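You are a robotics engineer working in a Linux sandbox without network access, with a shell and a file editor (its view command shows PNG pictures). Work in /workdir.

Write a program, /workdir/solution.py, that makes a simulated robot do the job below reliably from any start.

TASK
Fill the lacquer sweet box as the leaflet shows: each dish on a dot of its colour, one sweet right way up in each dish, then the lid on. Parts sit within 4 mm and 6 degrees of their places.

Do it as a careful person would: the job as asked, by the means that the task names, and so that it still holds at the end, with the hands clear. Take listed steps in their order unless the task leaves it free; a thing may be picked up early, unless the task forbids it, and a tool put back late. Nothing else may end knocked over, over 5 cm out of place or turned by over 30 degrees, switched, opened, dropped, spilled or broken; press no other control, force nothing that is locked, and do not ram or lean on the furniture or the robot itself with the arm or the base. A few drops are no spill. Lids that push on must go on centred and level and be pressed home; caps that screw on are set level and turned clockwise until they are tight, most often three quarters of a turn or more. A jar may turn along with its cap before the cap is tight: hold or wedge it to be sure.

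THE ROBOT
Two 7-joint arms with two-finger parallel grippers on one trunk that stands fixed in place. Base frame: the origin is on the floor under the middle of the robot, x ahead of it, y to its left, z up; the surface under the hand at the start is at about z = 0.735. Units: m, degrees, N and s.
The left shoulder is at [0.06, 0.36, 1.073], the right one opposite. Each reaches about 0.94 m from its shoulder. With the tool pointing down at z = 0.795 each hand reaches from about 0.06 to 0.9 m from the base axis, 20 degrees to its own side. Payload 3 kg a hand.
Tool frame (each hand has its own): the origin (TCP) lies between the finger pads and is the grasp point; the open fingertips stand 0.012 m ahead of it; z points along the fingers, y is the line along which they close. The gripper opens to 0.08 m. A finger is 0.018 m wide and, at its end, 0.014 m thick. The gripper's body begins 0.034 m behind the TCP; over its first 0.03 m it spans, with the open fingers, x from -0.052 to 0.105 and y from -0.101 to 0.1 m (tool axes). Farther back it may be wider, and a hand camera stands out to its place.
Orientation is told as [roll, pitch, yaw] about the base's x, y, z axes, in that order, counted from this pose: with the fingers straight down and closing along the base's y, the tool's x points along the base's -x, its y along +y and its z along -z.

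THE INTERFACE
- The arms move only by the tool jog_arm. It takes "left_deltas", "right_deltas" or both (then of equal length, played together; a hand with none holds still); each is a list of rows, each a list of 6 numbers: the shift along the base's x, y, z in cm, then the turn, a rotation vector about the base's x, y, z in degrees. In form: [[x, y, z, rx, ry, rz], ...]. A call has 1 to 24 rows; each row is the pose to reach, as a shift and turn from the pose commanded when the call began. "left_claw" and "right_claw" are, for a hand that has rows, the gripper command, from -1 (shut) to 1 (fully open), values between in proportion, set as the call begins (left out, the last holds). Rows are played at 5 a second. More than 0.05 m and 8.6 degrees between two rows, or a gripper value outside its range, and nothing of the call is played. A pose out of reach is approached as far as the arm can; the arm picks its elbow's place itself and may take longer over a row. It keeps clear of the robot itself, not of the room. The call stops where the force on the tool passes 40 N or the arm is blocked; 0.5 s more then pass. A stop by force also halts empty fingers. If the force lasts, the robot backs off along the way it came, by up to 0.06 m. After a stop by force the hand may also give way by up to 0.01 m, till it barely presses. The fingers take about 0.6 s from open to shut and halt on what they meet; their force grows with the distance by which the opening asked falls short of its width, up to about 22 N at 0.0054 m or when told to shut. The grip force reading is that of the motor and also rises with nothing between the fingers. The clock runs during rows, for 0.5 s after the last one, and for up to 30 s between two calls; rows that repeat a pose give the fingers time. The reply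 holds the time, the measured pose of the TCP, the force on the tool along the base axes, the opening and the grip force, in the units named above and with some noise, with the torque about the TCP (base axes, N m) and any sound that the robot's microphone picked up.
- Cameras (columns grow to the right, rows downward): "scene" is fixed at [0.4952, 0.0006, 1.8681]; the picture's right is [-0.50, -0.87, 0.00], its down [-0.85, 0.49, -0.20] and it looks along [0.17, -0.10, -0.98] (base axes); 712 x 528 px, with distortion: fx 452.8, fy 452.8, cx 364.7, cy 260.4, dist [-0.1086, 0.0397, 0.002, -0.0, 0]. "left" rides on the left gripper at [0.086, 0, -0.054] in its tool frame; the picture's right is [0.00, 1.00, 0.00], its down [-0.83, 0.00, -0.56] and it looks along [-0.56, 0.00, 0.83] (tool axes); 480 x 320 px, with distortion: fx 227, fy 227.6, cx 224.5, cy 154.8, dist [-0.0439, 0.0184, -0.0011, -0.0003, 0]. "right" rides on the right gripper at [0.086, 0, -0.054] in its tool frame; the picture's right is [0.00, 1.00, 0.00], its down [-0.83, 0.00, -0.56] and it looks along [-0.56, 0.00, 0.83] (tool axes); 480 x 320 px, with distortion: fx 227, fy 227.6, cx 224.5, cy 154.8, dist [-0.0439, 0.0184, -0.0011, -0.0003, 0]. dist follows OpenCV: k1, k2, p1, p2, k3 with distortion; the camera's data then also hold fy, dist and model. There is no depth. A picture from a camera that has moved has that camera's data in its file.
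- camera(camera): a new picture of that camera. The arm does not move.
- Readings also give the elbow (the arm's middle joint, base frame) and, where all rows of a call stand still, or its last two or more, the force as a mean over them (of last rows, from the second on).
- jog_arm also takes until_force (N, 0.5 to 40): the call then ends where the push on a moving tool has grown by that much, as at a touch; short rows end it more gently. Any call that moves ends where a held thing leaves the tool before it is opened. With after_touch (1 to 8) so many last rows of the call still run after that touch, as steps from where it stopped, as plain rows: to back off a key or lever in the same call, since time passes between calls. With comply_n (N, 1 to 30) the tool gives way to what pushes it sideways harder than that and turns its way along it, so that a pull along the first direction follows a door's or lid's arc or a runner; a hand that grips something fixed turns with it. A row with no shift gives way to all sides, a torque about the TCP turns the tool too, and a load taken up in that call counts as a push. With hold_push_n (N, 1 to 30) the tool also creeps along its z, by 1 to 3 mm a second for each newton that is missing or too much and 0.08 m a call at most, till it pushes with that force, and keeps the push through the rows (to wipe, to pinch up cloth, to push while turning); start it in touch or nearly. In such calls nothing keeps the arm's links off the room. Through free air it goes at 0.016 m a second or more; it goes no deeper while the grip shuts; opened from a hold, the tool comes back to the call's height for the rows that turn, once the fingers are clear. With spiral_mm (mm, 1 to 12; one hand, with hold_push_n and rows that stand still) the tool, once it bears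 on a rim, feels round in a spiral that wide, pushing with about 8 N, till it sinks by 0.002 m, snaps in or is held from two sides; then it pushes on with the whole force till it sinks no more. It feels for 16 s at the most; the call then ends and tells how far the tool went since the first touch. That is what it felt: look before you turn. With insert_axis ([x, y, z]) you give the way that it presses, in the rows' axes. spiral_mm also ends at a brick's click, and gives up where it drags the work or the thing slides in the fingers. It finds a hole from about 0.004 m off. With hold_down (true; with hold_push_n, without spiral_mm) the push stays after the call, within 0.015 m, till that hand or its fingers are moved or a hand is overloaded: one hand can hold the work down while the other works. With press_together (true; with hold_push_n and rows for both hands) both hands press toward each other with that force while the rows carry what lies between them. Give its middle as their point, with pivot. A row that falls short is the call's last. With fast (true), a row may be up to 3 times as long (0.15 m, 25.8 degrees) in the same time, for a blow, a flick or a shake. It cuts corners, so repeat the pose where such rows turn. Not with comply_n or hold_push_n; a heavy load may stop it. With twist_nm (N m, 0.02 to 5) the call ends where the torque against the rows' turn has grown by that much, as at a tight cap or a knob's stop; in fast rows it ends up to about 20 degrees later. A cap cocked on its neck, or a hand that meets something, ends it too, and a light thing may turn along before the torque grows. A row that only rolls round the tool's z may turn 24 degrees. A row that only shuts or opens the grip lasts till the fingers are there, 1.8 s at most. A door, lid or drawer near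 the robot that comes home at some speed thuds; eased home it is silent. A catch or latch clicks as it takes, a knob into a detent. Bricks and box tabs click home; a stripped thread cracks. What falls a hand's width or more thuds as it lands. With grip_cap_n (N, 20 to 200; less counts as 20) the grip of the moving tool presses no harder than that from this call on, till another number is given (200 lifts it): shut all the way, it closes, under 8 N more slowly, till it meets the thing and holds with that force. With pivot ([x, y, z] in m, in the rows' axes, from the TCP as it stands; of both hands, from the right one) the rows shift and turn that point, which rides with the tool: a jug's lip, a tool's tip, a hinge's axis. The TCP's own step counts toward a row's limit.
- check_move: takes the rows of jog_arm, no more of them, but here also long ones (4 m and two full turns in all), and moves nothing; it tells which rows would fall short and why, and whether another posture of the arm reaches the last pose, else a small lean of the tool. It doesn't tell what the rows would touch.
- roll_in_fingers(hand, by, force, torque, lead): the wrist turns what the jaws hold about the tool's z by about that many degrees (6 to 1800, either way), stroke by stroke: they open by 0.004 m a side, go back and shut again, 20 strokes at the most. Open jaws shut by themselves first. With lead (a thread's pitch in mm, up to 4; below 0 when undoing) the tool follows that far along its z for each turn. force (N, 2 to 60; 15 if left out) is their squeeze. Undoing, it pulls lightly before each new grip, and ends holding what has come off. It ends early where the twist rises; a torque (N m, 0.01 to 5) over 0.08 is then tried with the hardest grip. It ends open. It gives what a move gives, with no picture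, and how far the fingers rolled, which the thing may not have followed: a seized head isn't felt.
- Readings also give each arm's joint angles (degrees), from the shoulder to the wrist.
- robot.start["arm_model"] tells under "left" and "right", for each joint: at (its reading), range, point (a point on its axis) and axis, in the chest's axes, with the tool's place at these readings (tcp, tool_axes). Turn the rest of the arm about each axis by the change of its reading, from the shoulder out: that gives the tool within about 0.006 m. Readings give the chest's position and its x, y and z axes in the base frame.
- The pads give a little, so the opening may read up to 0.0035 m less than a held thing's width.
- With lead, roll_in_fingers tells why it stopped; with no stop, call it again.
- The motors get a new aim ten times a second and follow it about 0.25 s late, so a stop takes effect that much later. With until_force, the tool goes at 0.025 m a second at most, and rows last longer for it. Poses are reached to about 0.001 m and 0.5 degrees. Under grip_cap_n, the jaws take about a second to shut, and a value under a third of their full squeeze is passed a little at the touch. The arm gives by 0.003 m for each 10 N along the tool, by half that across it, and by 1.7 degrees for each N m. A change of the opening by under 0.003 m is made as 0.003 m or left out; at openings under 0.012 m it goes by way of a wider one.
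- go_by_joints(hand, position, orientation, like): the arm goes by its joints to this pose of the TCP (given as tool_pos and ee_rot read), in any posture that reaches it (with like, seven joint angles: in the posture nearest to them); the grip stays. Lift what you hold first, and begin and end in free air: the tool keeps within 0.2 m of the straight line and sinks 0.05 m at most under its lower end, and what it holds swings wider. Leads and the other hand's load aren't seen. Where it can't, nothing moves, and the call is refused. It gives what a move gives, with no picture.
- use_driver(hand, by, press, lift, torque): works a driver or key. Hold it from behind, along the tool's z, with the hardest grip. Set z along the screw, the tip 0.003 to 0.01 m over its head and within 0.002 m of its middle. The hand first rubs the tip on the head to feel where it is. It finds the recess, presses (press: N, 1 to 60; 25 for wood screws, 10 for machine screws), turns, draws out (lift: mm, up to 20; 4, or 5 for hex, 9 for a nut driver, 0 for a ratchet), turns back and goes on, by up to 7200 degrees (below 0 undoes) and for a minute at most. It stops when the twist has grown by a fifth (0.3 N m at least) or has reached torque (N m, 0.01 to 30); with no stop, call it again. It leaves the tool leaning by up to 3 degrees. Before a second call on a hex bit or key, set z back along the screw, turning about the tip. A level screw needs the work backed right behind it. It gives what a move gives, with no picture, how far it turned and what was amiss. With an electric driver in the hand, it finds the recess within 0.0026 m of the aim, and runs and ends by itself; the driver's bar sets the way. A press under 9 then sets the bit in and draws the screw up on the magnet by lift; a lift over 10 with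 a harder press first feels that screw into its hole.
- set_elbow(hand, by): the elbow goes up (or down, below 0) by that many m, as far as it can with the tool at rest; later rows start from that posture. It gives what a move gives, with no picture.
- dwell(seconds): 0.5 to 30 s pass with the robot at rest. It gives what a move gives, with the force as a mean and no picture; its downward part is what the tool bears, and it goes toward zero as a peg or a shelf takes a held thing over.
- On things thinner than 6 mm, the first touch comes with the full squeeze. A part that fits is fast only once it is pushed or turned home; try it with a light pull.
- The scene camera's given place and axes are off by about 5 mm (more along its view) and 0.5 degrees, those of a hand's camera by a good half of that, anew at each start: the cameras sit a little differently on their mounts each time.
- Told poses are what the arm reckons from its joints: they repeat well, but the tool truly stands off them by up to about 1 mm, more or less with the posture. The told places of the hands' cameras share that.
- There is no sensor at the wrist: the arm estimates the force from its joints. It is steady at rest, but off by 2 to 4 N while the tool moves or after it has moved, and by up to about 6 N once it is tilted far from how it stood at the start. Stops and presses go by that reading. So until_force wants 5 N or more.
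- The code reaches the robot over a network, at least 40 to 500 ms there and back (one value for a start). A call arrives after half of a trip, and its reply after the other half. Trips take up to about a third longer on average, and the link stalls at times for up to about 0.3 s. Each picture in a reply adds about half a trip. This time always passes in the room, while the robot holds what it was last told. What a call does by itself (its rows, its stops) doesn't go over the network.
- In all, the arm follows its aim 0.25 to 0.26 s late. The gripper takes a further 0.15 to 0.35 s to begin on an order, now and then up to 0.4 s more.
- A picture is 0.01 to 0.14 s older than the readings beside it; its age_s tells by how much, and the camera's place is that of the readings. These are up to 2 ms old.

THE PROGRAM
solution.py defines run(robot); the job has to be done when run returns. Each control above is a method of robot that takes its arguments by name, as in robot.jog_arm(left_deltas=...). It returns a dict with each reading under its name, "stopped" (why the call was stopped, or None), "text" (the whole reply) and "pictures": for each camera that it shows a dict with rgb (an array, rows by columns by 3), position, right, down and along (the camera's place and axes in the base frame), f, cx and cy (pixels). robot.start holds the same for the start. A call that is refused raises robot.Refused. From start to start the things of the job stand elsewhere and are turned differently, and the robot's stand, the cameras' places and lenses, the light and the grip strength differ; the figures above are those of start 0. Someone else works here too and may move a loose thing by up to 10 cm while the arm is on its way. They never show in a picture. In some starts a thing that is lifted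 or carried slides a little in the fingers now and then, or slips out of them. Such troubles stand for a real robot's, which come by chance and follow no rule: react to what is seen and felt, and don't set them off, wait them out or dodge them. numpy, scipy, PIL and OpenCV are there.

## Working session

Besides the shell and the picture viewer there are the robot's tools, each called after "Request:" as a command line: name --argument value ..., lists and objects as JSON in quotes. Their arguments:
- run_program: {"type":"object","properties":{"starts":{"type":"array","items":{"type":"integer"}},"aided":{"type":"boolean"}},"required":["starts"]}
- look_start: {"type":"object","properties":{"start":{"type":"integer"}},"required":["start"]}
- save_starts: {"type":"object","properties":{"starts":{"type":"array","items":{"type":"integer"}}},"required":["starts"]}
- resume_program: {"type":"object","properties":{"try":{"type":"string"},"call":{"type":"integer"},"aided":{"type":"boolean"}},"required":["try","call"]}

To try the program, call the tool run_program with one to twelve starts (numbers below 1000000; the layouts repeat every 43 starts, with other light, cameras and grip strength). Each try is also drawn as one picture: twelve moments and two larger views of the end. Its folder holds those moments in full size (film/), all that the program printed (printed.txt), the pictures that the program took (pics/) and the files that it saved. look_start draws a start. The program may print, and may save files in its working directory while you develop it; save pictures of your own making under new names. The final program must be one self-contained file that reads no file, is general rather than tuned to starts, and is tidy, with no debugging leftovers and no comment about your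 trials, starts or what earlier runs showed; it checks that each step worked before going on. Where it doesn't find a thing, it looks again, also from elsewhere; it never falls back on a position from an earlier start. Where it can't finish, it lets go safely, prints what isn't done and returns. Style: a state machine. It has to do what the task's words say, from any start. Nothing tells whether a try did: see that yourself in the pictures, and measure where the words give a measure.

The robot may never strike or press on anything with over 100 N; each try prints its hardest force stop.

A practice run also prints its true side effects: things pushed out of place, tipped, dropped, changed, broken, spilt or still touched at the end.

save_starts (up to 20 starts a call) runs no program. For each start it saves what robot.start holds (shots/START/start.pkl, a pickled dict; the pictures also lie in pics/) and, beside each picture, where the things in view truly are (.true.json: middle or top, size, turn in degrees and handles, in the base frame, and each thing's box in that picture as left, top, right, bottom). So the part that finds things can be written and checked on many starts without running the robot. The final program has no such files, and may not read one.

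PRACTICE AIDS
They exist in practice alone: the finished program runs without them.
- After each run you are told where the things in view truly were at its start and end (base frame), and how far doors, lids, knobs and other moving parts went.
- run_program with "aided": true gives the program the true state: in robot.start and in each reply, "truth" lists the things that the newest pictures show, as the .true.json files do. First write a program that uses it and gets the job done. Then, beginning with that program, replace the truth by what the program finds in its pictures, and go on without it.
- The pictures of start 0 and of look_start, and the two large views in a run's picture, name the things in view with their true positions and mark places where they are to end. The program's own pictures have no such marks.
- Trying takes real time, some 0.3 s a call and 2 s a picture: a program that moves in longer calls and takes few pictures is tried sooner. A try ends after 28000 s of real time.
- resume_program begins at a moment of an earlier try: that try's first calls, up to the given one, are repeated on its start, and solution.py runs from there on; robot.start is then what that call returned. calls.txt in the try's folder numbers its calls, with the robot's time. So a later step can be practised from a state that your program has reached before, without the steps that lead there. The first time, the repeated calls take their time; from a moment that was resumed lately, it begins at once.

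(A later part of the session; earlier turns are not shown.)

```bash
cd /workdir; cat src/p4.py
```

```text
# ---------------------------------------------------------------- the job

# The leaflet's order: the dishes by colour, then the sweets, then the lid.
STEPS = ([(colour, [k for k, dot in enumerate(DOTS) if dot[0] == colour]) for colour in DISHES]
         + [(FILLING[colour], [k for k, dot in enumerate(DOTS) if dot[0] == colour])
            for colour in ("pink", "green", "yellow")]
         + [("lid", [0])])
LID_TOP_Z = 0.798
RIB_HEIGHT = 0.007
TOLERANCE = 0.004
TOUCH = 6.5             # newtons that end a guarded move
FAINT_GRIP = 0.45       # newtons that empty fingers at rest don't read
NUDGE_DEPTHS = (0.0, 0.001, 0.002, 0.003)
MOST_SETBACKS = 30


class Job:
    """The state machine. Each state is a method that returns the next state."""

    def __init__(self, robot):
        self.robot = robot
        readings = dict(robot.start)
        self.right, self.left = Arm(robot, "right", readings), Arm(robot, "left", readings)
        self.box = self.board = self.carry = None
        self.held = None        # place and axes of the held part in the tool's frame
        self.loose = []         # the parts that are still to be put in
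        self.done = set()       # (kind, slot) of the parts that are in place
        self.busy = None        # the arm that is over the board
        self.surveys = 0        # since the last step that worked
        self.tried = []         # poses of the tool, since then, that are better not taken again
        self.setbacks = 0

    def run(self):
        state = self.locate_box
        while state:
            try:
                state = state()
            except self.robot.Refused as refusal:
                state = self.setback(f"a move was refused: {refusal}", self.let_go)

    def setback(self, reason, state, *tried):
        self.setbacks += 1
        self.tried += tried
        print(f"setback: {reason}")
        return state if self.setbacks < MOST_SETBACKS or state == self.let_go else self.finish

    # ------------------------------------------------------------ what is known

    def goal(self, kind, slot):
        """The pose that a part is to have in the box."""
        if kind == "lid":
            return Thing(kind, at_height(self.box.top, LID_TOP_Z), self.box.axes)
        if kind in SWEETS:
            return standing(kind, self.box.to_base(DOTS[slot][1]), support=BOX_FLOOR_Z + DISH_FLOOR)
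        return Thing(kind, self.box.to_base(SEATS[slot].top), self.box.axes @ SEATS[slot].axes)

    def open_steps(self):
        steps = [(kind, [k for k in slots if (kind, k) not in self.done]) for kind, slots in STEPS]
        return [(kind, slots) for kind, slots in steps if slots]

    def filled(self):
        """The slots that hold a dish."""
        return [slot for kind, slot in self.done if kind in DISHES]

    def room(self):
        seated = [self.goal(kind, slot) for kind, slot in self.done if kind in DISHES]
        return Room(self.board, [self.box, *self.loose, *seated], self.tried)

    def use(self, arm):
        """Give one arm the room over the board."""
        other = self.left if arm is self.right else self.right
        if self.busy is not arm:
            other.park()
            self.busy = arm
        arm.lift_elbow()
        return arm

    def track_box(self, view):
        """Bring the box's pose up to date from a picture. False if it doesn't show there."""
        box = max((fit(self.box, [view], LEVEL, reaches, self.filled())
                   for reaches in ((8, 4, 2, 2), (24, 14, 8, 4, 2, 2))), key=lambda box: box.evidence)
        if box.match < 0.53 or box.evidence < 60:
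            found = find_box(view, LEVEL if self.right.calibrated else LOOSE, self.filled(), self.box)
            if not found:
                return False
            box = found[0]
        self.box = box
        return True

    def overview(self, yaw=0.0):
        """A picture of the whole box."""
        arm = self.use(self.right)
        arm.travel(arm.within_reach(Pose(at_height(self.box.top, 0.93), yaw, -15)), 0.08)
        return arm.look()

    # ------------------------------------------------------------ looking

    def locate_box(self):
        views = [] if self.box else [arm.view(self.robot.start["pictures"][arm.name]) for arm in (self.right, self.left)]
        lookouts = [(0.55, -0.2), (0.7, -0.1), (0.55, 0.1), (0.55, -0.5), (0.4, -0.2)]
        arm = self.use(self.right)
        while views or lookouts:
            if not views:
                arm.travel(Pose(at_height(lookouts.pop(0), 1.05), 0, -10), 0.08)
                views.append(arm.look())
            found = find_box(views.pop(0), LOOSE, self.filled(), self.box if self.done else None)
            if found:
                self.box = found[0]
                return self.survey if arm.calibrated else self.calibrate
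        print("the box was not found")
        return self.finish

    def calibrate(self):
        """Find how the right camera sits on its mount, from pictures of the box all round."""
        arm, views = self.right, [self.overview()]
        if not self.track_box(views[0]):
            return self.setback("the box is not where it was", self.locate_box)
        box, mount = self.box, arm.mount
        for yaw, z in ((-70, 0.87), (0, 0.88), (85, 0.85), (160, 0.88)):
            arm.travel(arm.within_reach(Pose(at_height(box.top, z), yaw)))
            views.append(arm.look())
            box, mount = fit(box, views, reaches=(16, 10, 6, 3), mount=mount)
        box, mount = fit(box, views, reaches=(3, 2, 2), mount=mount)
        if min(fit(box, [view], FIXED, (2,)).match for view in views) < 0.5:
            return self.setback("the pictures of the box don't agree", self.calibrate)
        self.box, arm.mount, arm.calibrated = box, mount, True
        return self.survey

    def survey(self):
        """Look over the board and list the parts that lie about; each repeat looks from other places."""
        arm, views = self.use(self.right), []
        shift = 0.05 * heading(120.0 * self.surveys) * (self.surveys > 0)
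        self.surveys += 1
        front = [(-0.17, y, -20) for y in (0.36, 0.12, -0.15, -0.42)]
        for x, y, pitch in front + [(-0.04, -0.36, -12), (-0.04, -0.02, -12), (-0.04, 0.22, -12), (-0.04, 0.34, 6)]:
            point = at_height(self.box.top + shift + [x, y, 0], 0.97)
            arm.travel(arm.within_reach(Pose(point, 0, pitch)), 0.08)
            views.append(arm.look())
        if not self.track_box(views[5]) and not self.track_box(self.overview()):
            return self.setback("the box is not where it was", self.locate_box)
        self.board = self.board or find_board(views, self.box.top)
        found = []
        for view in views:
            for thing in find_lid(view) + find_dishes(view) + find_sweets(view, self.board):
                steepness = unit(view.eye - thing.top)[2]
                size = 100 if thing.kind == "lid" else 1 if thing.kind in SWEETS else 5
                found.append(replace(thing, evidence=size * thing.evidence * steepness ** 2))
        self.loose = [thing for thing in confirmed(found, 0.0)
                      if self.box.outside(thing.middle) > 0.005 and self.board.outside(thing.middle) < 0.12
                      and self.board.to_own(thing.middle)[0] < BOARD_HALF[0] + 0.03]
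        return self.choose

    def sight(self, arm, thing, views):
        """Find a loose part again in the newest picture, also if it was moved."""
        view = views[-1]
        if thing.kind in SWEETS:
            slack = ROUND if arm.calibrated else ROUND + [0, 0, 0.005, 0, 0, 0]
            same = fit_sweet(thing.kind, mark_of(thing), [view], self.board, slack)
            there = same.match > 0.4 and sweet_kind(same, view) == thing.kind
        else:
            slack = LEVEL if arm.calibrated else UPRIGHT
            same = fit(thing, [view], slack, (10, 6, 3, 2) if arm.calibrated else (20, 12, 6, 3, 2))
            there = same.shown > 0.25 and same.match > (0.35 if apart(same.top, thing.top) < 0.002 else 0.6)
        found = ([same] if there else find_sweets(view, self.board, slack) if thing.kind in SWEETS
                 else find_lid(view) if thing.kind == "lid" else find_dishes(view, [thing.kind], slack))
        others = [other for other in self.loose if other is not thing] + [self.box]
        found = [new for new in found if apart(new.top, thing.top) < 0.13
                 and all(other.outside(new.middle) > 0 for other in others)]
        seen = min(found, key=lambda new: apart(new.top, thing.top), default=None)
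        if seen and seen.kind in SWEETS and len(views) > 1 and apart(seen.top, thing.top) < 0.012:
            return fit_sweet(seen.kind, mark_of(seen), views, self.board, slack)
        return seen

    def check_hand(self, view):
        """The held part as a picture shows it, or None if it doesn't show in the fingers."""
        kind = self.carry.thing.kind
        guess = Thing(kind, view.tcp + view.tool @ self.held[0], view.tool @ self.held[1])
        if kind in SWEETS:
            if self.carry.arm.reading("finger_force") > FAINT_GRIP:
                return guess
            held = fit(guess, [view], HANGING, (12, 8, 4, 2, 2))
            return guess if held.match > 0.55 and apart(held.top, guess.top) < 0.004 else None
        held = fit(guess, [view], GRIPPED)
        for reaches in ((6, 4, 2, 2), (24, 16, 10, 6, 3, 2)):
            if held.match < 0.85:
                slid = fit(guess, [view], LOOSE, reaches)
                if slid.match > held.match + 0.15:
                    held = slid
                    self.held = ((held.top - view.tcp) @ view.tool, view.tool.T @ held.axes)
        return held if held.match > 0.35 else None

    def holding(self):
        """Whether the part is in the fingers. Where the grip on a sweet is too faint to tell, it is looked at."""
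        arm, grip = self.carry.arm, self.carry.grip
        if self.carry.thing.kind in SWEETS:
            return arm.reading("finger_force") > FAINT_GRIP or self.check_hand(arm.look()) is not None
        return grip.holds[0] < arm.reading("opening") < grip.holds[1]

    def line_up(self):
        """Look at the held part and the box in one picture, and give the pose that puts it in.

        None if the part has left its place in the fingers, or the box its place on the board.
        """
        carry, view, before = self.carry, self.right.look(), self.box
        held = self.check_hand(view) if carry.thing.kind in SWEETS or self.holding() else None
        if held is None or (held.kind != "lid" and not self.track_box(view.without([held]))):
            return None
        if held.kind in SWEETS and apart(self.box.top, before.top) < 0.003:
            self.box = before       # it has not moved, and the last picture showed more of it
        goal = self.goal(held.kind, carry.slot)
        return aim(self.right.pose, held, goal) if apart(goal.top, carry.goal.top) < 0.02 else None

    def see_placed(self, kind, slot, view):
        """Whether a picture shows a part in its place."""
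        goal = self.goal(kind, slot)
        if kind == "lid":
            seen = fit(goal, [view], LOOSE, (8, 5, 3, 2))
            return (seen.match > 0.4 and seen.tilt < 2 and seen.top[2] < goal.top[2] + TOLERANCE
                    and apart(seen.top, goal.top) < TOLERANCE)
        if kind in DISHES:
            seen = fit(goal, [view], SEATED, (3, 2), depth=0.003)
            return seen.match > 0.5 and apart(seen.top, goal.top) < TOLERANCE
        seen = replace(goal, top=top_in_dish(goal, view))
        return fit(seen, [view], ROUND, (4, 3, 2)).match > 0.4 and sweet_kind(seen, view) == kind

    # ------------------------------------------------------------ deciding

    def plan_direct(self, thing, slots, room):
        if thing.kind in SWEETS and is_aslant(thing, self.board):
            return None
        grip = grips_for(thing, self.board)[0]
        return cheapest(plan_carry(self.right, room, thing, grip, self.goal(thing.kind, slot), slot) for slot in slots)

    def choose(self):
        """Plan the next step of the leaflet; bring a part nearer first where that is needed."""
        if not self.open_steps():
            return self.finish
        kind, slots = self.open_steps()[0]
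        room = self.room()
        things = sorted((t for t in self.loose if t.kind == kind), key=lambda t: apart(t.top, self.box.top))
        arms = [self.right, self.left]
        self.carry = cheapest(self.plan_direct(thing, slots, room) for thing in things)
        for thing in things:
            rest = Room(self.board, [other for other in room.things if other is not thing], self.tried)
            self.carry = self.carry or plan_relay(arms, room, thing, lambda moved: self.plan_direct(moved, slots, rest))
        for dish in things if kind in DISHES else ():
            self.carry = self.carry or plan_drag(arms, room, dish)
        if self.carry:
            return self.approach
        if self.surveys > 3:
            return self.finish
        return self.setback(f"no {kind} part {'can be taken' if things else 'is in sight'}", self.survey)

    # ------------------------------------------------------------ handling

    def approach(self):
        """Come down over the part, looking again on the way."""
        carry = self.carry
        arm, thing, views = self.use(carry.arm), carry.thing, []
        planned, planned_pick = replace(thing), carry.pick
        for height, go in ((0.085, arm.travel), (0.035, arm.move)):
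            if not go(carry.pick.shifted(height * UP), carry.grip.approach):
                return self.setback("the hand met something on its way", self.survey)
            views.append(arm.look())
            seen = self.sight(arm, thing, views)
            if seen is None:
                return self.setback(f"the {thing.kind} part is not where it was", self.survey, carry.pick)
            changed = (seen.kind != planned.kind or apart(seen.top, planned.top) > 0.012
                       or abs(wrap(yaw_of(seen) - yaw_of(planned))) > 10
                       or (len(views) > 1 and abs(seen.tilt - planned.tilt) > 15))
            if not arm.calibrated and not changed:
                seen.top[2] = thing.top[2]
            thing.kind, thing.top, thing.axes = seen.kind, seen.top, seen.axes
            if changed:
                return self.setback(f"the {thing.kind} part lies otherwise than thought", self.choose, planned_pick)
        return self.grasp

    def grasp(self):
        carry = self.carry
        arm, thing, grip, pick = carry.arm, carry.thing, carry.grip, carry.pick
        arm.move(pick.shifted(0.025 * UP), touch=TOUCH)
        arm.move(pick, step=0.004, touch=TOUCH)
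        if arm.pose.point[2] > pick.point[2] + 0.003:
            arm.rise(TRAVEL_Z)
            return self.setback(f"the fingers met something at the {thing.kind} part", self.choose, pick)
        if grip is HOOK:
            return self.drag
        arm.grip(grip.closed, gently=thing.kind in SWEETS)
        pose = arm.pose
        self.held = ((thing.top - at_height(pick.point, pose.point[2])) @ pick.axes, pick.axes.T @ thing.axes)
        self.loose.remove(thing)
        if not ((thing.kind in SWEETS or self.holding()) and arm.rise(TRAVEL_Z) and self.holding()):
            return self.setback(f"the {thing.kind} part is not in the fingers", self.let_go, pick)
        if carry.slot is None:
            return self.set_down
        return self.drop_sweet if thing.kind in SWEETS else self.put_lid if thing.kind == "lid" else self.seat_dish

    def release(self):
        arm, grip = self.carry.arm, self.carry.grip
        arm.grip(min(grip.approach, RELEASE_OPENING))
        self.held = None
        arm.rise(TRAVEL_Z)

    def drag(self):
        """Draw the dish along the board; the next approach tells where it came to stand."""
        carry = self.carry
        way = unit(carry.place.point - carry.pick.point)
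        carry.arm.move(carry.place.shifted(HOOK_PLAY * way), step=0.005, touch=TOUCH)
        carry.arm.move(carry.arm.pose.shifted(-HOOK_PLAY / 2 * way), step=0.005)
        carry.arm.rise(TRAVEL_Z)
        carry.thing.top = carry.goal.top
        return self.choose

    def set_down(self):
        """Put a part down on the board, to be taken afresh."""
        carry = self.carry
        if not (carry.arm.travel(carry.place.shifted(0.02 * UP)) and self.holding()):
            return self.setback(f"the {carry.thing.kind} part left the fingers", self.let_go)
        carry.arm.move(carry.place.shifted(0.001 * UP), step=0.003, touch=TOUCH)
        self.release()
        self.loose.append(standing(carry.goal.kind, carry.goal.top, yaw_of(carry.goal)))
        if carry.thing.kind in SWEETS:
            self.tried.append(carry.place)      # the grip may have flattened it along this line
        return self.choose

    def seat_dish(self):
        """Lower the dish between the ribs by sight; where it rests on one, feel for the way in."""
        arm, seated = self.right, self.carry.place
        for attempt in range(5):
            seated = arm.travel(seated.shifted(0.053 * UP)) and self.line_up()
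            if not seated:
                return self.setback("the dish and the box don't show together", self.let_go, self.carry.place)
            arm.move(seated.shifted(0.048 * UP))
            for height, step in ((0.016, 0.006), (0.009, 0.002), (0.001, 0.0013)):
                if not arm.move(seated.shifted(height * UP), step=step, touch=TOUCH):
                    break
            if abs(arm.pose.point[2] - seated.point[2] - RIB_HEIGHT) < RIB_HEIGHT / 2 and self.holding():
                arm.wiggle(0.0024, 0.0018)
                arm.move(arm.pose.at(seated.point[2] + 0.001), step=0.0013, touch=TOUCH)
            if arm.pose.point[2] - seated.point[2] < RIB_HEIGHT / 2:
                self.release()
                return self.inspect
        return self.setback("the dish does not go down", self.let_go, seated)

    def drop_sweet(self):
        """Let the sweet down into its dish from just over the rim."""
        arm = self.right
        pose = arm.travel(self.carry.place.shifted(0.038 * UP)) and self.line_up()
        if not pose:
            return self.setback("the sweet and the box don't show together", self.let_go, self.carry.place)
        lowest = over_rim(pose)
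        arm.move(pose.shifted(-0.005 * UP))
        for height, step in ((0.008, 0.006), (0.0, 0.003)):
            if not arm.move(lowest.shifted(height * UP), step=step, touch=TOUCH):
                break
        if arm.pose.point[2] > lowest.point[2] + 0.004:
            return self.setback("the sweet does not go down", self.let_go, pose)
        self.release()
        return self.inspect

    def put_lid(self):
        arm = self.right
        seated = arm.travel(self.carry.place.shifted(0.033 * UP)) and self.line_up()
        if not seated:
            return self.setback("the lid does not show in the hand", self.let_go)
        arm.move(seated.shifted(0.028 * UP))
        arm.move(seated.shifted(0.016 * UP), step=0.004, touch=TOUCH)
        arm.move(seated.shifted(-0.003 * UP), step=0.002, touch=10)
        if arm.pose.point[2] > seated.point[2] + 0.003:
            return self.setback("the lid does not go down", self.let_go)
        self.release()
        return self.inspect

    def inspect(self):
        """Check from above that the new part is in its place, and that the others still are."""
        new = (self.carry.thing.kind, self.carry.slot)
        self.done.add(new)
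        doubtful = {new} if new[0] == "lid" else set(self.done)
        for yaw in (0, 60, -60, 120):
            view = self.overview(yaw)
            if new[0] == "lid" or self.track_box(view):
                doubtful = {part for part in doubtful if not self.see_placed(*part, view)}
            if not doubtful:
                self.surveys, self.tried = 0, []
                return self.centre_sweet if new[0] in SWEETS else self.choose
        self.done -= doubtful
        return self.setback(f"not in place: {sorted(doubtful)}", self.survey)

    def centre_sweet(self):
        """Where the new sweet lies off its place, draw it there with the shut fingertips lightly on its top."""
        arm, carry = self.right, self.carry
        for press in (*NUDGE_DEPTHS, None):
            view = self.overview()
            if not self.track_box(view):
                return self.setback("the box is not where it was", self.locate_box)
            goal = self.goal(carry.thing.kind, carry.slot)
            top = top_in_dish(goal, view)
            if apart(top, goal.top) < 0.7 * TOLERANCE:
                break
            if press is None:
                print(f"a {goal.kind} lies {1000 * apart(top, goal.top):.0f} mm off the middle of its dish")
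                break
            pose = tips_on(carry.place, top - press * UP)
            if arm.travel(pose.shifted(0.012 * UP), 0.0):
                arm.move(pose, step=0.002, touch=TOUCH)
                arm.move(arm.pose.shifted(goal.top - top), step=0.001)
        return self.choose

    def let_go(self):
        """Empty the hand where the part was taken; if it seems empty, just high enough to clear the part."""
        if self.held is not None:
            arm, pick = self.carry.arm, self.carry.pick
            height = 0.001 if self.holding() else 0.03
            arm.travel(pick.shifted((height + 0.02) * UP))
            arm.move(pick.shifted(height * UP), step=0.003, touch=TOUCH)
            self.release()
        return self.survey if self.setbacks < MOST_SETBACKS else self.finish

    def finish(self):
        for arm in (self.left, self.right):
            arm.park()
        for kind, slots in self.open_steps():
            print(f"not done: {len(slots)} x {kind}")
        return None


def run(robot):
    Job(robot).run()
```

```bash
cd /workdir; cat src/p3.py
```

```text
# ---------------------------------------------------------------- the arms

DOWNWARD = np.diag([-1.0, 1.0, -1.0])       # the tool's axes at no roll, pitch or yaw
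TIP = 0.012                                 # from the TCP to the fingertips
TRAVEL_Z = 0.838
WRIST_BACK, WRIST_SIDE, ARM_LENGTH = 0.207, 0.088, 0.7145
WRIST_PLAY = 158.0                          # yaw to either side of the wrist's middle


@dataclass
class Pose:
    """A pose of the tool. The yaw is not wrapped, as the wrist cannot turn round and round.

    Pitch leans the fingers away from the camera, roll leans them along the line of closing.
    """
    point: np.ndarray
    yaw: float = 0.0
    pitch: float = 0.0
    roll: float = 0.0

    @property
    def angles(self):
        return np.array([self.yaw, self.pitch, self.roll])

    @property
    def axes(self):
        return Rotation.from_euler("ZYX", self.angles * [1, -1, 1], degrees=True).as_matrix() @ DOWNWARD

    def at(self, z):
        return replace(self, point=at_height(self.point, z))

    def shifted(self, shift):
        return replace(self, point=self.point + shift)

    def toward(self, other, share):
        return Pose(self.point + share * (other.point - self.point),
                    *(self.angles + share * (other.angles - self.angles)))


def pose_of(point, axes, near_yaw):
    yaw, pitch, roll = Rotation.from_matrix(axes @ DOWNWARD).as_euler("ZYX", degrees=True)
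    return Pose(np.array(point, float), wrap(yaw, 360, near_yaw), -pitch, roll)


class Arm:
    def __init__(self, robot, name, readings):
        self.robot, self.name, self.readings = robot, name, readings
        self.side = 1 if name == "left" else -1
        start = robot.start
        self.shoulder = (np.array(start["chest position"])
                         + np.array(start["arm_model"][name]["point"][1]) @ np.array(start["chest axes"]))
        picture, pose = start["pictures"][name], self.pose
        camera = Rotation.from_matrix(np.array([picture[k] for k in ("right", "down", "along")]).T)
        self.mount = ((np.array(picture["position"]) - pose.point) @ pose.axes,
                      pose.axes.T @ camera.as_matrix())
        self.calibrated = False

    def reading(self, name):
        return self.readings[f"{self.name}_{name}"]

    @property
    def pose(self):
        point = self.reading("tool_pos")
        axes = Rotation.from_euler("xyz", self.reading("ee_rot"), degrees=True).as_matrix() @ DOWNWARD
        return pose_of(point, axes, self.middle_yaw(point))

    def middle_yaw(self, point):
        """The tool's yaw with the last joint in the middle of its range."""
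        x, y = np.asarray(point)[:2] - self.shoulder[:2]
        return np.degrees(np.arctan2(y, x)) - 45 * self.side

    def stretch(self, pose):
        """The distance from the shoulder to the wrist."""
        along = pose.axes[:, 2]
        wrist = pose.point - WRIST_BACK * along - self.shoulder
        return np.hypot(np.linalg.norm(np.cross(wrist, along)) - WRIST_SIDE, wrist @ along)

    def reaches(self, pose):
        return self.stretch(pose) < ARM_LENGTH and abs(pose.yaw - self.middle_yaw(pose.point)) < WRIST_PLAY

    def drawn_in(self, pose, length):
        return pose.shifted(length * unit((self.shoulder - pose.point) * [1, 1, 0]))

    def within_reach(self, pose):
        """The pose, drawn toward the shoulder as far as it takes to reach it."""
        for length in np.arange(0, 0.4, 0.005):
            if self.stretch(self.drawn_in(pose, length)) < ARM_LENGTH - 0.002:
                break
        return self.drawn_in(pose, length)

    def detour(self, goal):
        """Poses to pass where the straight way leads out of reach: the hand then turns nearer the shoulder."""
        for length in np.arange(0, 0.3, 0.03):
            first, last = self.drawn_in(self.pose, length), self.drawn_in(goal, length)
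            if max(self.stretch(first.toward(last, share)) for share in np.linspace(0.05, 0.95, 19)) < ARM_LENGTH:
                break
        return [first, last] if length else []

    def jog(self, rows, opening=None, **options):
        options[f"{self.name}_deltas"] = [[float(v) for v in row] for row in rows]
        if opening is not None:
            options[f"{self.name}_claw"] = float(np.clip(opening / 0.04 - 1, -1, 1))
        reply = self.robot.jog_arm(**options)
        self.readings.update(reply)
        return reply["stopped"]

    def move(self, goal, opening=None, step=0.04, touch=None):
        """Go straight to a pose. True if it got there.

        A call also ends where the grip seems to lose its load. The move goes on from there,
        and what the hand holds is checked at its end.
        """
        options = {} if touch is None else {"until_force": touch}
        for _ in range(8):
            now = self.pose
            count = int(max(np.linalg.norm(goal.point - now.point) / step,
                            np.abs(goal.angles - now.angles).sum() / 8)) + 1
            poses = [now.toward(goal, (k + 1) / count) for k in range(min(count, 20))]
            rows = [[*(100 * (pose.point - now.point)),
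                     *Rotation.from_matrix(pose.axes @ now.axes.T).as_rotvec(degrees=True)] for pose in poses]
            stopped = self.jog(rows + rows[-1:] * (count <= 20), opening, **options)
            if stopped and "left the tool" not in stopped:
                return False
            if count <= 20 and not stopped:
                return self.is_at(goal)
        return False

    def is_at(self, goal):
        now = self.pose
        return np.linalg.norm(goal.point - now.point) < 0.007 and np.abs(goal.angles - now.angles).max() < 4

    def rise(self, z, opening=None):
        return self.pose.point[2] > z - 0.003 or self.move(self.pose.at(z), opening, step=0.02)

    def travel(self, goal, opening=None):
        """Go to a pose over the top of everything on the board."""
        if not self.rise(TRAVEL_Z):
            return False
        way = [goal.at(TRAVEL_Z), goal] if goal.point[2] < TRAVEL_Z - 0.02 else [goal]
        return all(self.move(pose, opening) for pose in self.detour(way[0]) + way)

    def lift_elbow(self):
        """Over many moves the elbow drifts sideways, toward postures that reach less far."""
        if abs(self.reading("joint angles")[2]) > 20:
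            self.readings.update(self.robot.set_elbow(hand=self.name, by=0.2))

    def grip(self, opening, gently=False):
        self.jog([[0.0] * 6] * 4, opening, grip_cap_n=20 if gently else 200)

    def wiggle(self, radius, depth):
        """Press down by a little and go round in a widening spiral, then back to its middle."""
        share = np.sqrt(np.linspace(0, 1, 22))
        points = np.vstack([radius * share[:, None] * heading(3 * 360 * share), np.zeros((2, 3))])
        self.jog(np.hstack([100 * (points - depth * UP), np.zeros_like(points)]))

    def park(self):
        self.travel(Pose(self.shoulder + [0.34, 0.13 * self.side, -0.09]))

    def view(self, picture):
        pose = self.pose
        return View(picture, pose.point, pose.axes, self.reading("opening"), self.mount)

    def look(self):
        return self.view(self.robot.camera(camera=self.name)["pictures"][self.name])


# ---------------------------------------------------------------- planning

@dataclass
class Grip:
    """A way to hold a thing."""
    name: str
    offset: np.ndarray      # of the TCP from the thing's top, in its frame
    yaws: tuple             # of the tool against the thing
    approach: float         # opening before and after
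    closed: float           # opening asked for
    holds: tuple            # openings that show the thing is held
    leans: list


def leans(pitches, rolls):
    pairs = product({0, *pitches, *(-p for p in pitches)}, {0, *rolls, *(-r for r in rolls)})
    return sorted(pairs, key=lambda pair: lean_cost(*pair))


def lean_cost(pitch, roll):
    return abs(pitch) + 2.5 * abs(roll)


def spreading(kind):
    """Both fingers inside the dish, spread gently against two parallel walls.

    A fan dish is held high up, or the outer finger would meet the box's rim.
    """
    yaws, z, spread = (tuple(SIX + 30), -0.001, 0.033) if kind == "yellow" else ((90.0, 270.0), 0.003, 0.036)
    return Grip("spread", z * UP, yaws, 0.012, spread, (0.024, spread - 0.0015), leans((5, 10, 14), (3, 6, 8, 10)))


def pinches(kind):
    """One wall of the dish between the fingers; this allows a long lean."""
    shape = SHAPE[kind]
    corners = shape.corners(shape.wall / 2, -0.005)
    return [Grip("pinch", (corners[k] + corners[(k + 1) % len(corners)]) / 2, (angle + 90, angle + 270),
                 0.024, 0.0, (0.0008, 0.007), leans((8, 15, 20, 25, 30), (4,)))
            for k, angle in enumerate(shape.angles)]


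# The shut fingers in a dish, to draw it nearer.
HOOK = Grip("hook", -0.003 * UP, tuple(np.arange(0, 360, 10.0)), 0.0, 0.0, (), leans((20, 25, 30, 35, 40), ()))
HOOK_PLAY = 0.018

RELEASE_OPENING = 0.05
SOFT_OPENING = {"mooncake": 0.039, "pastry": 0.041, "persimmon": 0.038}
TIPS_OVER_FOOT = {"mooncake": 0.012, "pastry": 0.009, "persimmon": 0.008}


def around(sweet, board, approach):
    """A light grip round a sweet; one that lies aslant is taken near the line that it tilts about."""
    z, yaws = sweet.foot[2] + TIPS_OVER_FOOT[sweet.kind] + TIP, tuple(np.arange(0, 360, 15.0))
    if is_aslant(sweet, board):
        z = max(BOARD_Z + 0.002 + TIP, sweet.middle[2] + 0.007)
        beyond = SHAPE["board"].normals @ board.to_own(sweet.middle) - SHAPE["board"].distances
        outward = board.yaw + SHAPE["board"].angles[beyond.argmax()]
        yaws = tuple(outward + half + skew for half, skew in product((0, 180), (0, 25, -25)))
    return Grip("around", at_height(sweet.middle, z) - sweet.top, yaws, approach, SOFT_OPENING[sweet.kind],
                (0.0, 0.05), leans((5, 10, 15, 20), (4, 8)))


def is_aslant(sweet, board):
    return sweet.tilt > 8 or 0.001 < board.outside(sweet.middle) < 0.017


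KNOB = Grip("knob", 0.014 * UP, tuple(np.arange(0, 360, 30.0)), 0.055, 0.0, (0.02, 0.032), leans((5, 10), ()))
KNOB_RADIUS, KNOB_HEIGHT = 0.014, 0.027


def grips_for(thing, board):
    """The ways to hold a thing; only the first one goes into the box."""
    if thing.kind in SWEETS:
        return [around(thing, board, 0.062), around(thing, board, 0.051)]
    return [KNOB] if thing.kind == "lid" else [spreading(thing.kind), *pinches(thing.kind)]


BODY = np.array([*product(np.linspace(-0.052, 0.105, 17), np.linspace(-0.1, 0.1, 21), (-0.034,)),
                 *product((-0.06, 0.12), np.linspace(-0.1, 0.1, 5), (-0.07, -0.12))])
FINGER = np.array([*product((-0.009, 0.0, 0.009), (0.0, 0.007, 0.014), (TIP, -0.004)),
                   *product((-0.01, 0.0, 0.01), (0.02, 0.028), (-0.02,))])


def finger_points(opening):
    return np.vstack([(FINGER + [0, opening / 2, 0]) * [1, side, 1] for side in (-1, 1)])


def yaw_of(thing):
    return 0.0 if thing.kind in SWEETS else thing.yaw


def grasp_pose(arm, thing, grip, yaw, pitch, roll):
    """The pose that takes this grip, with the tool at this yaw against the thing."""
    frame = np.eye(3) if thing.kind in SWEETS else thing.axes
    point = thing.top + frame @ grip.offset
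    return pose_of(point, frame @ Pose(point, yaw, pitch, roll).axes, arm.middle_yaw(point))


class Room:
    """What a hand has to keep clear of."""

    def __init__(self, board, things, tried):
        self.board, self.things = board, things
        self.tried = tried      # poses of the tool that are better not taken again

    def clearance(self, pose, opening, but=()):
        """The least distance between the hand and any thing, counted up to 15 mm."""
        points = pose.point + np.vstack([BODY, finger_points(opening)]) @ pose.axes.T
        z = points[:, 2]
        gaps = [0.015, z.min() - TABLE_Z, np.maximum(self.board.outside(points), z - BOARD_Z).min()]
        behind = self.board.to_own(points)[:, 0] - BOARD_HALF[0]
        # the leaflet leans back from behind the board
        gaps.append(np.maximum(0.023 - behind, np.minimum(z - 0.79, (z - TABLE_Z) / 2 + 0.02 - behind)).min())
        for thing in self.things:
            if any(thing is other for other in but) or apart(thing.top, pose.point) > 0.3:
                continue
            beyond = thing.outside(points)
            if thing.kind == "box":
                beyond = np.abs(beyond + 0.0025) - 0.004
            if thing.kind == "lid":
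                knob = np.linalg.norm((points - thing.top)[:, :2], axis=1) - KNOB_RADIUS
                gaps.append(np.maximum(knob, z - thing.top[2] - KNOB_HEIGHT).min())
            gaps.append(np.maximum(beyond, z - thing.hull()[:, 2].max()).min())
        return min(gaps)

    def is_free(self, thing, but):
        """Whether a thing could stand there, wholly on the board and apart from the rest."""
        rim = thing.hull()
        rim = np.vstack([rim, (rim + np.roll(rim, 1, 0)) / 2, thing.top])
        return self.board.outside(rim).max() < -0.008 and all(
            other.outside(rim).min() > 0.015 and thing.outside(other.hull()).min() > 0.015
            for other in self.things if other is not but and apart(other.top, thing.top) < 0.3)


@dataclass
class Carry:
    """One thing taken from where it is to a goal."""
    arm: Arm
    thing: Thing
    grip: Grip
    yaw: float          # of the tool against the thing, as it is taken
    place: Pose         # of the tool at the goal
    goal: Thing
    slot: int           # of the box; None for a place on the board
    cost: float

    @property
    def pick(self):
        return grasp_pose(self.arm, self.thing, self.grip, self.yaw, self.place.pitch, self.place.roll)


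def pose_cost(arm, room, pose, opening, but):
    """How awkward a pose is; None if it cannot be taken."""
    if not arm.reaches(pose):
        return None
    gap = room.clearance(pose, opening, but)
    if gap < 0.0009:
        return None
    # where something went wrong, close along another line and look from another side
    repeats = sum(weight * max(0.0, 1 - abs(wrap(pose.yaw - old.yaw, period)) / 50)
                  for old in room.tried if apart(pose.point, old.point) < 0.02
                  for period, weight in ((180, 8), (360, 4)))
    return 1500 * max(0.0, 0.008 - gap) + ((pose.yaw - arm.middle_yaw(pose.point)) / 80) ** 2 + repeats


def over_rim(pose):
    """The pose, at the height where the fingertips just clear a seated dish: they don't fit into it."""
    lowest = (finger_points(RELEASE_OPENING) @ pose.axes.T)[:, 2].min()
    return pose.at(BOX_FLOOR_Z + HEIGHT["pink"] + 0.0015 - lowest)


def tips_on(pose, point):
    """The pose, shifted so that the lowest part of the shut fingers is at a point."""
    tips = finger_points(0.0) @ pose.axes.T
    return replace(pose, point=point - tips[tips[:, 2] < tips[:, 2].min() + 0.0005].mean(0))


def leans_on_rim(pose, goal):
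    """Whether the fingers in a fan dish lean so far toward its wide side that they meet the box."""
    return goal.kind in ("pink", "green") and -pose.axes[:, 2] @ goal.axes[:, 0] > np.sin(np.radians(3.5))


def ways_to_take(arm, room, thing, grip, pitch, roll):
    """Cost and yaw of each way to take a grip at this lean."""
    picks = []
    for yaw in grip.yaws:
        pose = grasp_pose(arm, thing, grip, yaw, pitch, roll)
        cost = pose_cost(arm, room, pose, grip.approach, [thing])
        if cost is not None:
            picks.append((cost + 10 * abs(pose.axes[:, 1] @ thing.axes[:, 2]), yaw))
    return picks


def plan_carry(arm, room, thing, grip, goal, slot=None):
    """The least awkward way to take a thing to a goal so that it arrives level, or None."""
    best = None
    for pitch, roll in grip.leans:
        lean = lean_cost(pitch, roll)
        if best and lean > best.cost:
            break
        picks = ways_to_take(arm, room, thing, grip, pitch, roll)
        if thing.kind in SWEETS:
            options = product(sorted(picks)[:1], np.arange(0, 360, 15.0))
        else:
            repeats = np.arange(0, 360, SYMMETRY[thing.kind])
            options = [(pick, pick[1] + repeat) for pick in picks for repeat in repeats]
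        for (pick_cost, yaw), goal_yaw in options:
            place = grasp_pose(arm, goal, grip, goal_yaw, pitch, roll)
            if thing.kind in SWEETS and slot is not None:
                place = over_rim(place)
            elif slot is not None and leans_on_rim(place, goal):
                continue
            place_cost = pose_cost(arm, room, place, min(grip.approach, RELEASE_OPENING), [thing])
            if place_cost is None:
                continue
            pick_yaw = grasp_pose(arm, thing, grip, yaw, pitch, roll).yaw
            cost = lean + pick_cost + place_cost + abs(place.yaw - pick_yaw) / 120
            if best is None or cost < best.cost:
                best = Carry(arm, thing, grip, yaw, place, goal, slot, cost)
    return best


def plan_relay(arms, room, thing, usable):
    """Move a thing to a free place on the board from where it is usable, or None."""
    board, right = room.board, arms[0]
    spots = board.to_base([(x, y, 0.0) for x in np.arange(-0.12, 0.06, 0.03) for y in np.arange(-0.39, 0.4, 0.03)])
    spots = [spot for spot in spots if right.reaches(Pose(spot + 0.03 * unit(spot - right.shoulder)))]
    spots.sort(key=lambda spot: apart(spot, thing.top))
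    ways = [(arm, grip) for arm, grip in product(arms, grips_for(thing, board))
            if any(ways_to_take(arm, room, thing, grip, *lean) for lean in grip.leans)]
    turns = (0,) if thing.kind in SWEETS else (0, 40, -40, 80, -80, 120, -120, 180)
    options = []
    for spot in spots if ways else ():
        for turn in turns:
            level = standing(thing.kind, spot, yaw_of(thing) + turn)
            if not (room.is_free(level, thing) and usable(level)):
                continue
            goal = level
            if thing.kind in SWEETS and is_aslant(thing, board):
                goal = replace(thing, top=at_height(spot, thing.top[2] + BOARD_Z - TABLE_Z))
            for arm, grip in ways:
                carry = plan_carry(arm, room, thing, grip, goal)
                if carry:
                    options.append(replace(carry, cost=carry.cost + 6 * (arm is not right)))
            if options:
                return cheapest(options)
    return None


def plan_drag(arms, room, dish):
    """Draw a dish that no grip reaches along the board toward a shoulder, or None."""
    options = []
    for arm, nearer, turn in product(arms, arms, (0, 25, -25)):
        way = about("z", turn) @ unit((nearer.shoulder - dish.top) * [1, 1, 0])
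        stations = [replace(dish, top=dish.top + length * way) for length in (0.03, 0.05, 0.07)]
        carry = all(room.is_free(new, dish) for new in stations) and plan_carry(arm, room, dish, HOOK, stations[-1])
        if carry:
            costs = [pose_cost(arm, room, carry.pick.shifted(length * way), HOOK.closed, [dish])
                     for length in np.arange(0.01, 0.1, 0.01)]
            if None not in costs:
                options.append(replace(carry, cost=carry.cost + max(costs)))
    return cheapest(options)


def cheapest(carries):
    return min(filter(None, carries), key=lambda carry: carry.cost, default=None)


def aim(pose, held, goal):
    """The tool pose that brings a held thing from where it hangs to its goal."""
    if held.kind in SWEETS:
        return pose.shifted((goal.middle - held.middle) * [1, 1, 0])
    turn = about("z", wrap(goal.yaw - held.yaw, SYMMETRY[held.kind]))
    if held.tilt > 1.5:
        turn = turn @ turned(np.cross(held.axes[:, 2], UP))
    return pose_of(goal.foot + turn @ (pose.point - held.foot), turn @ pose.axes, pose.yaw)
```

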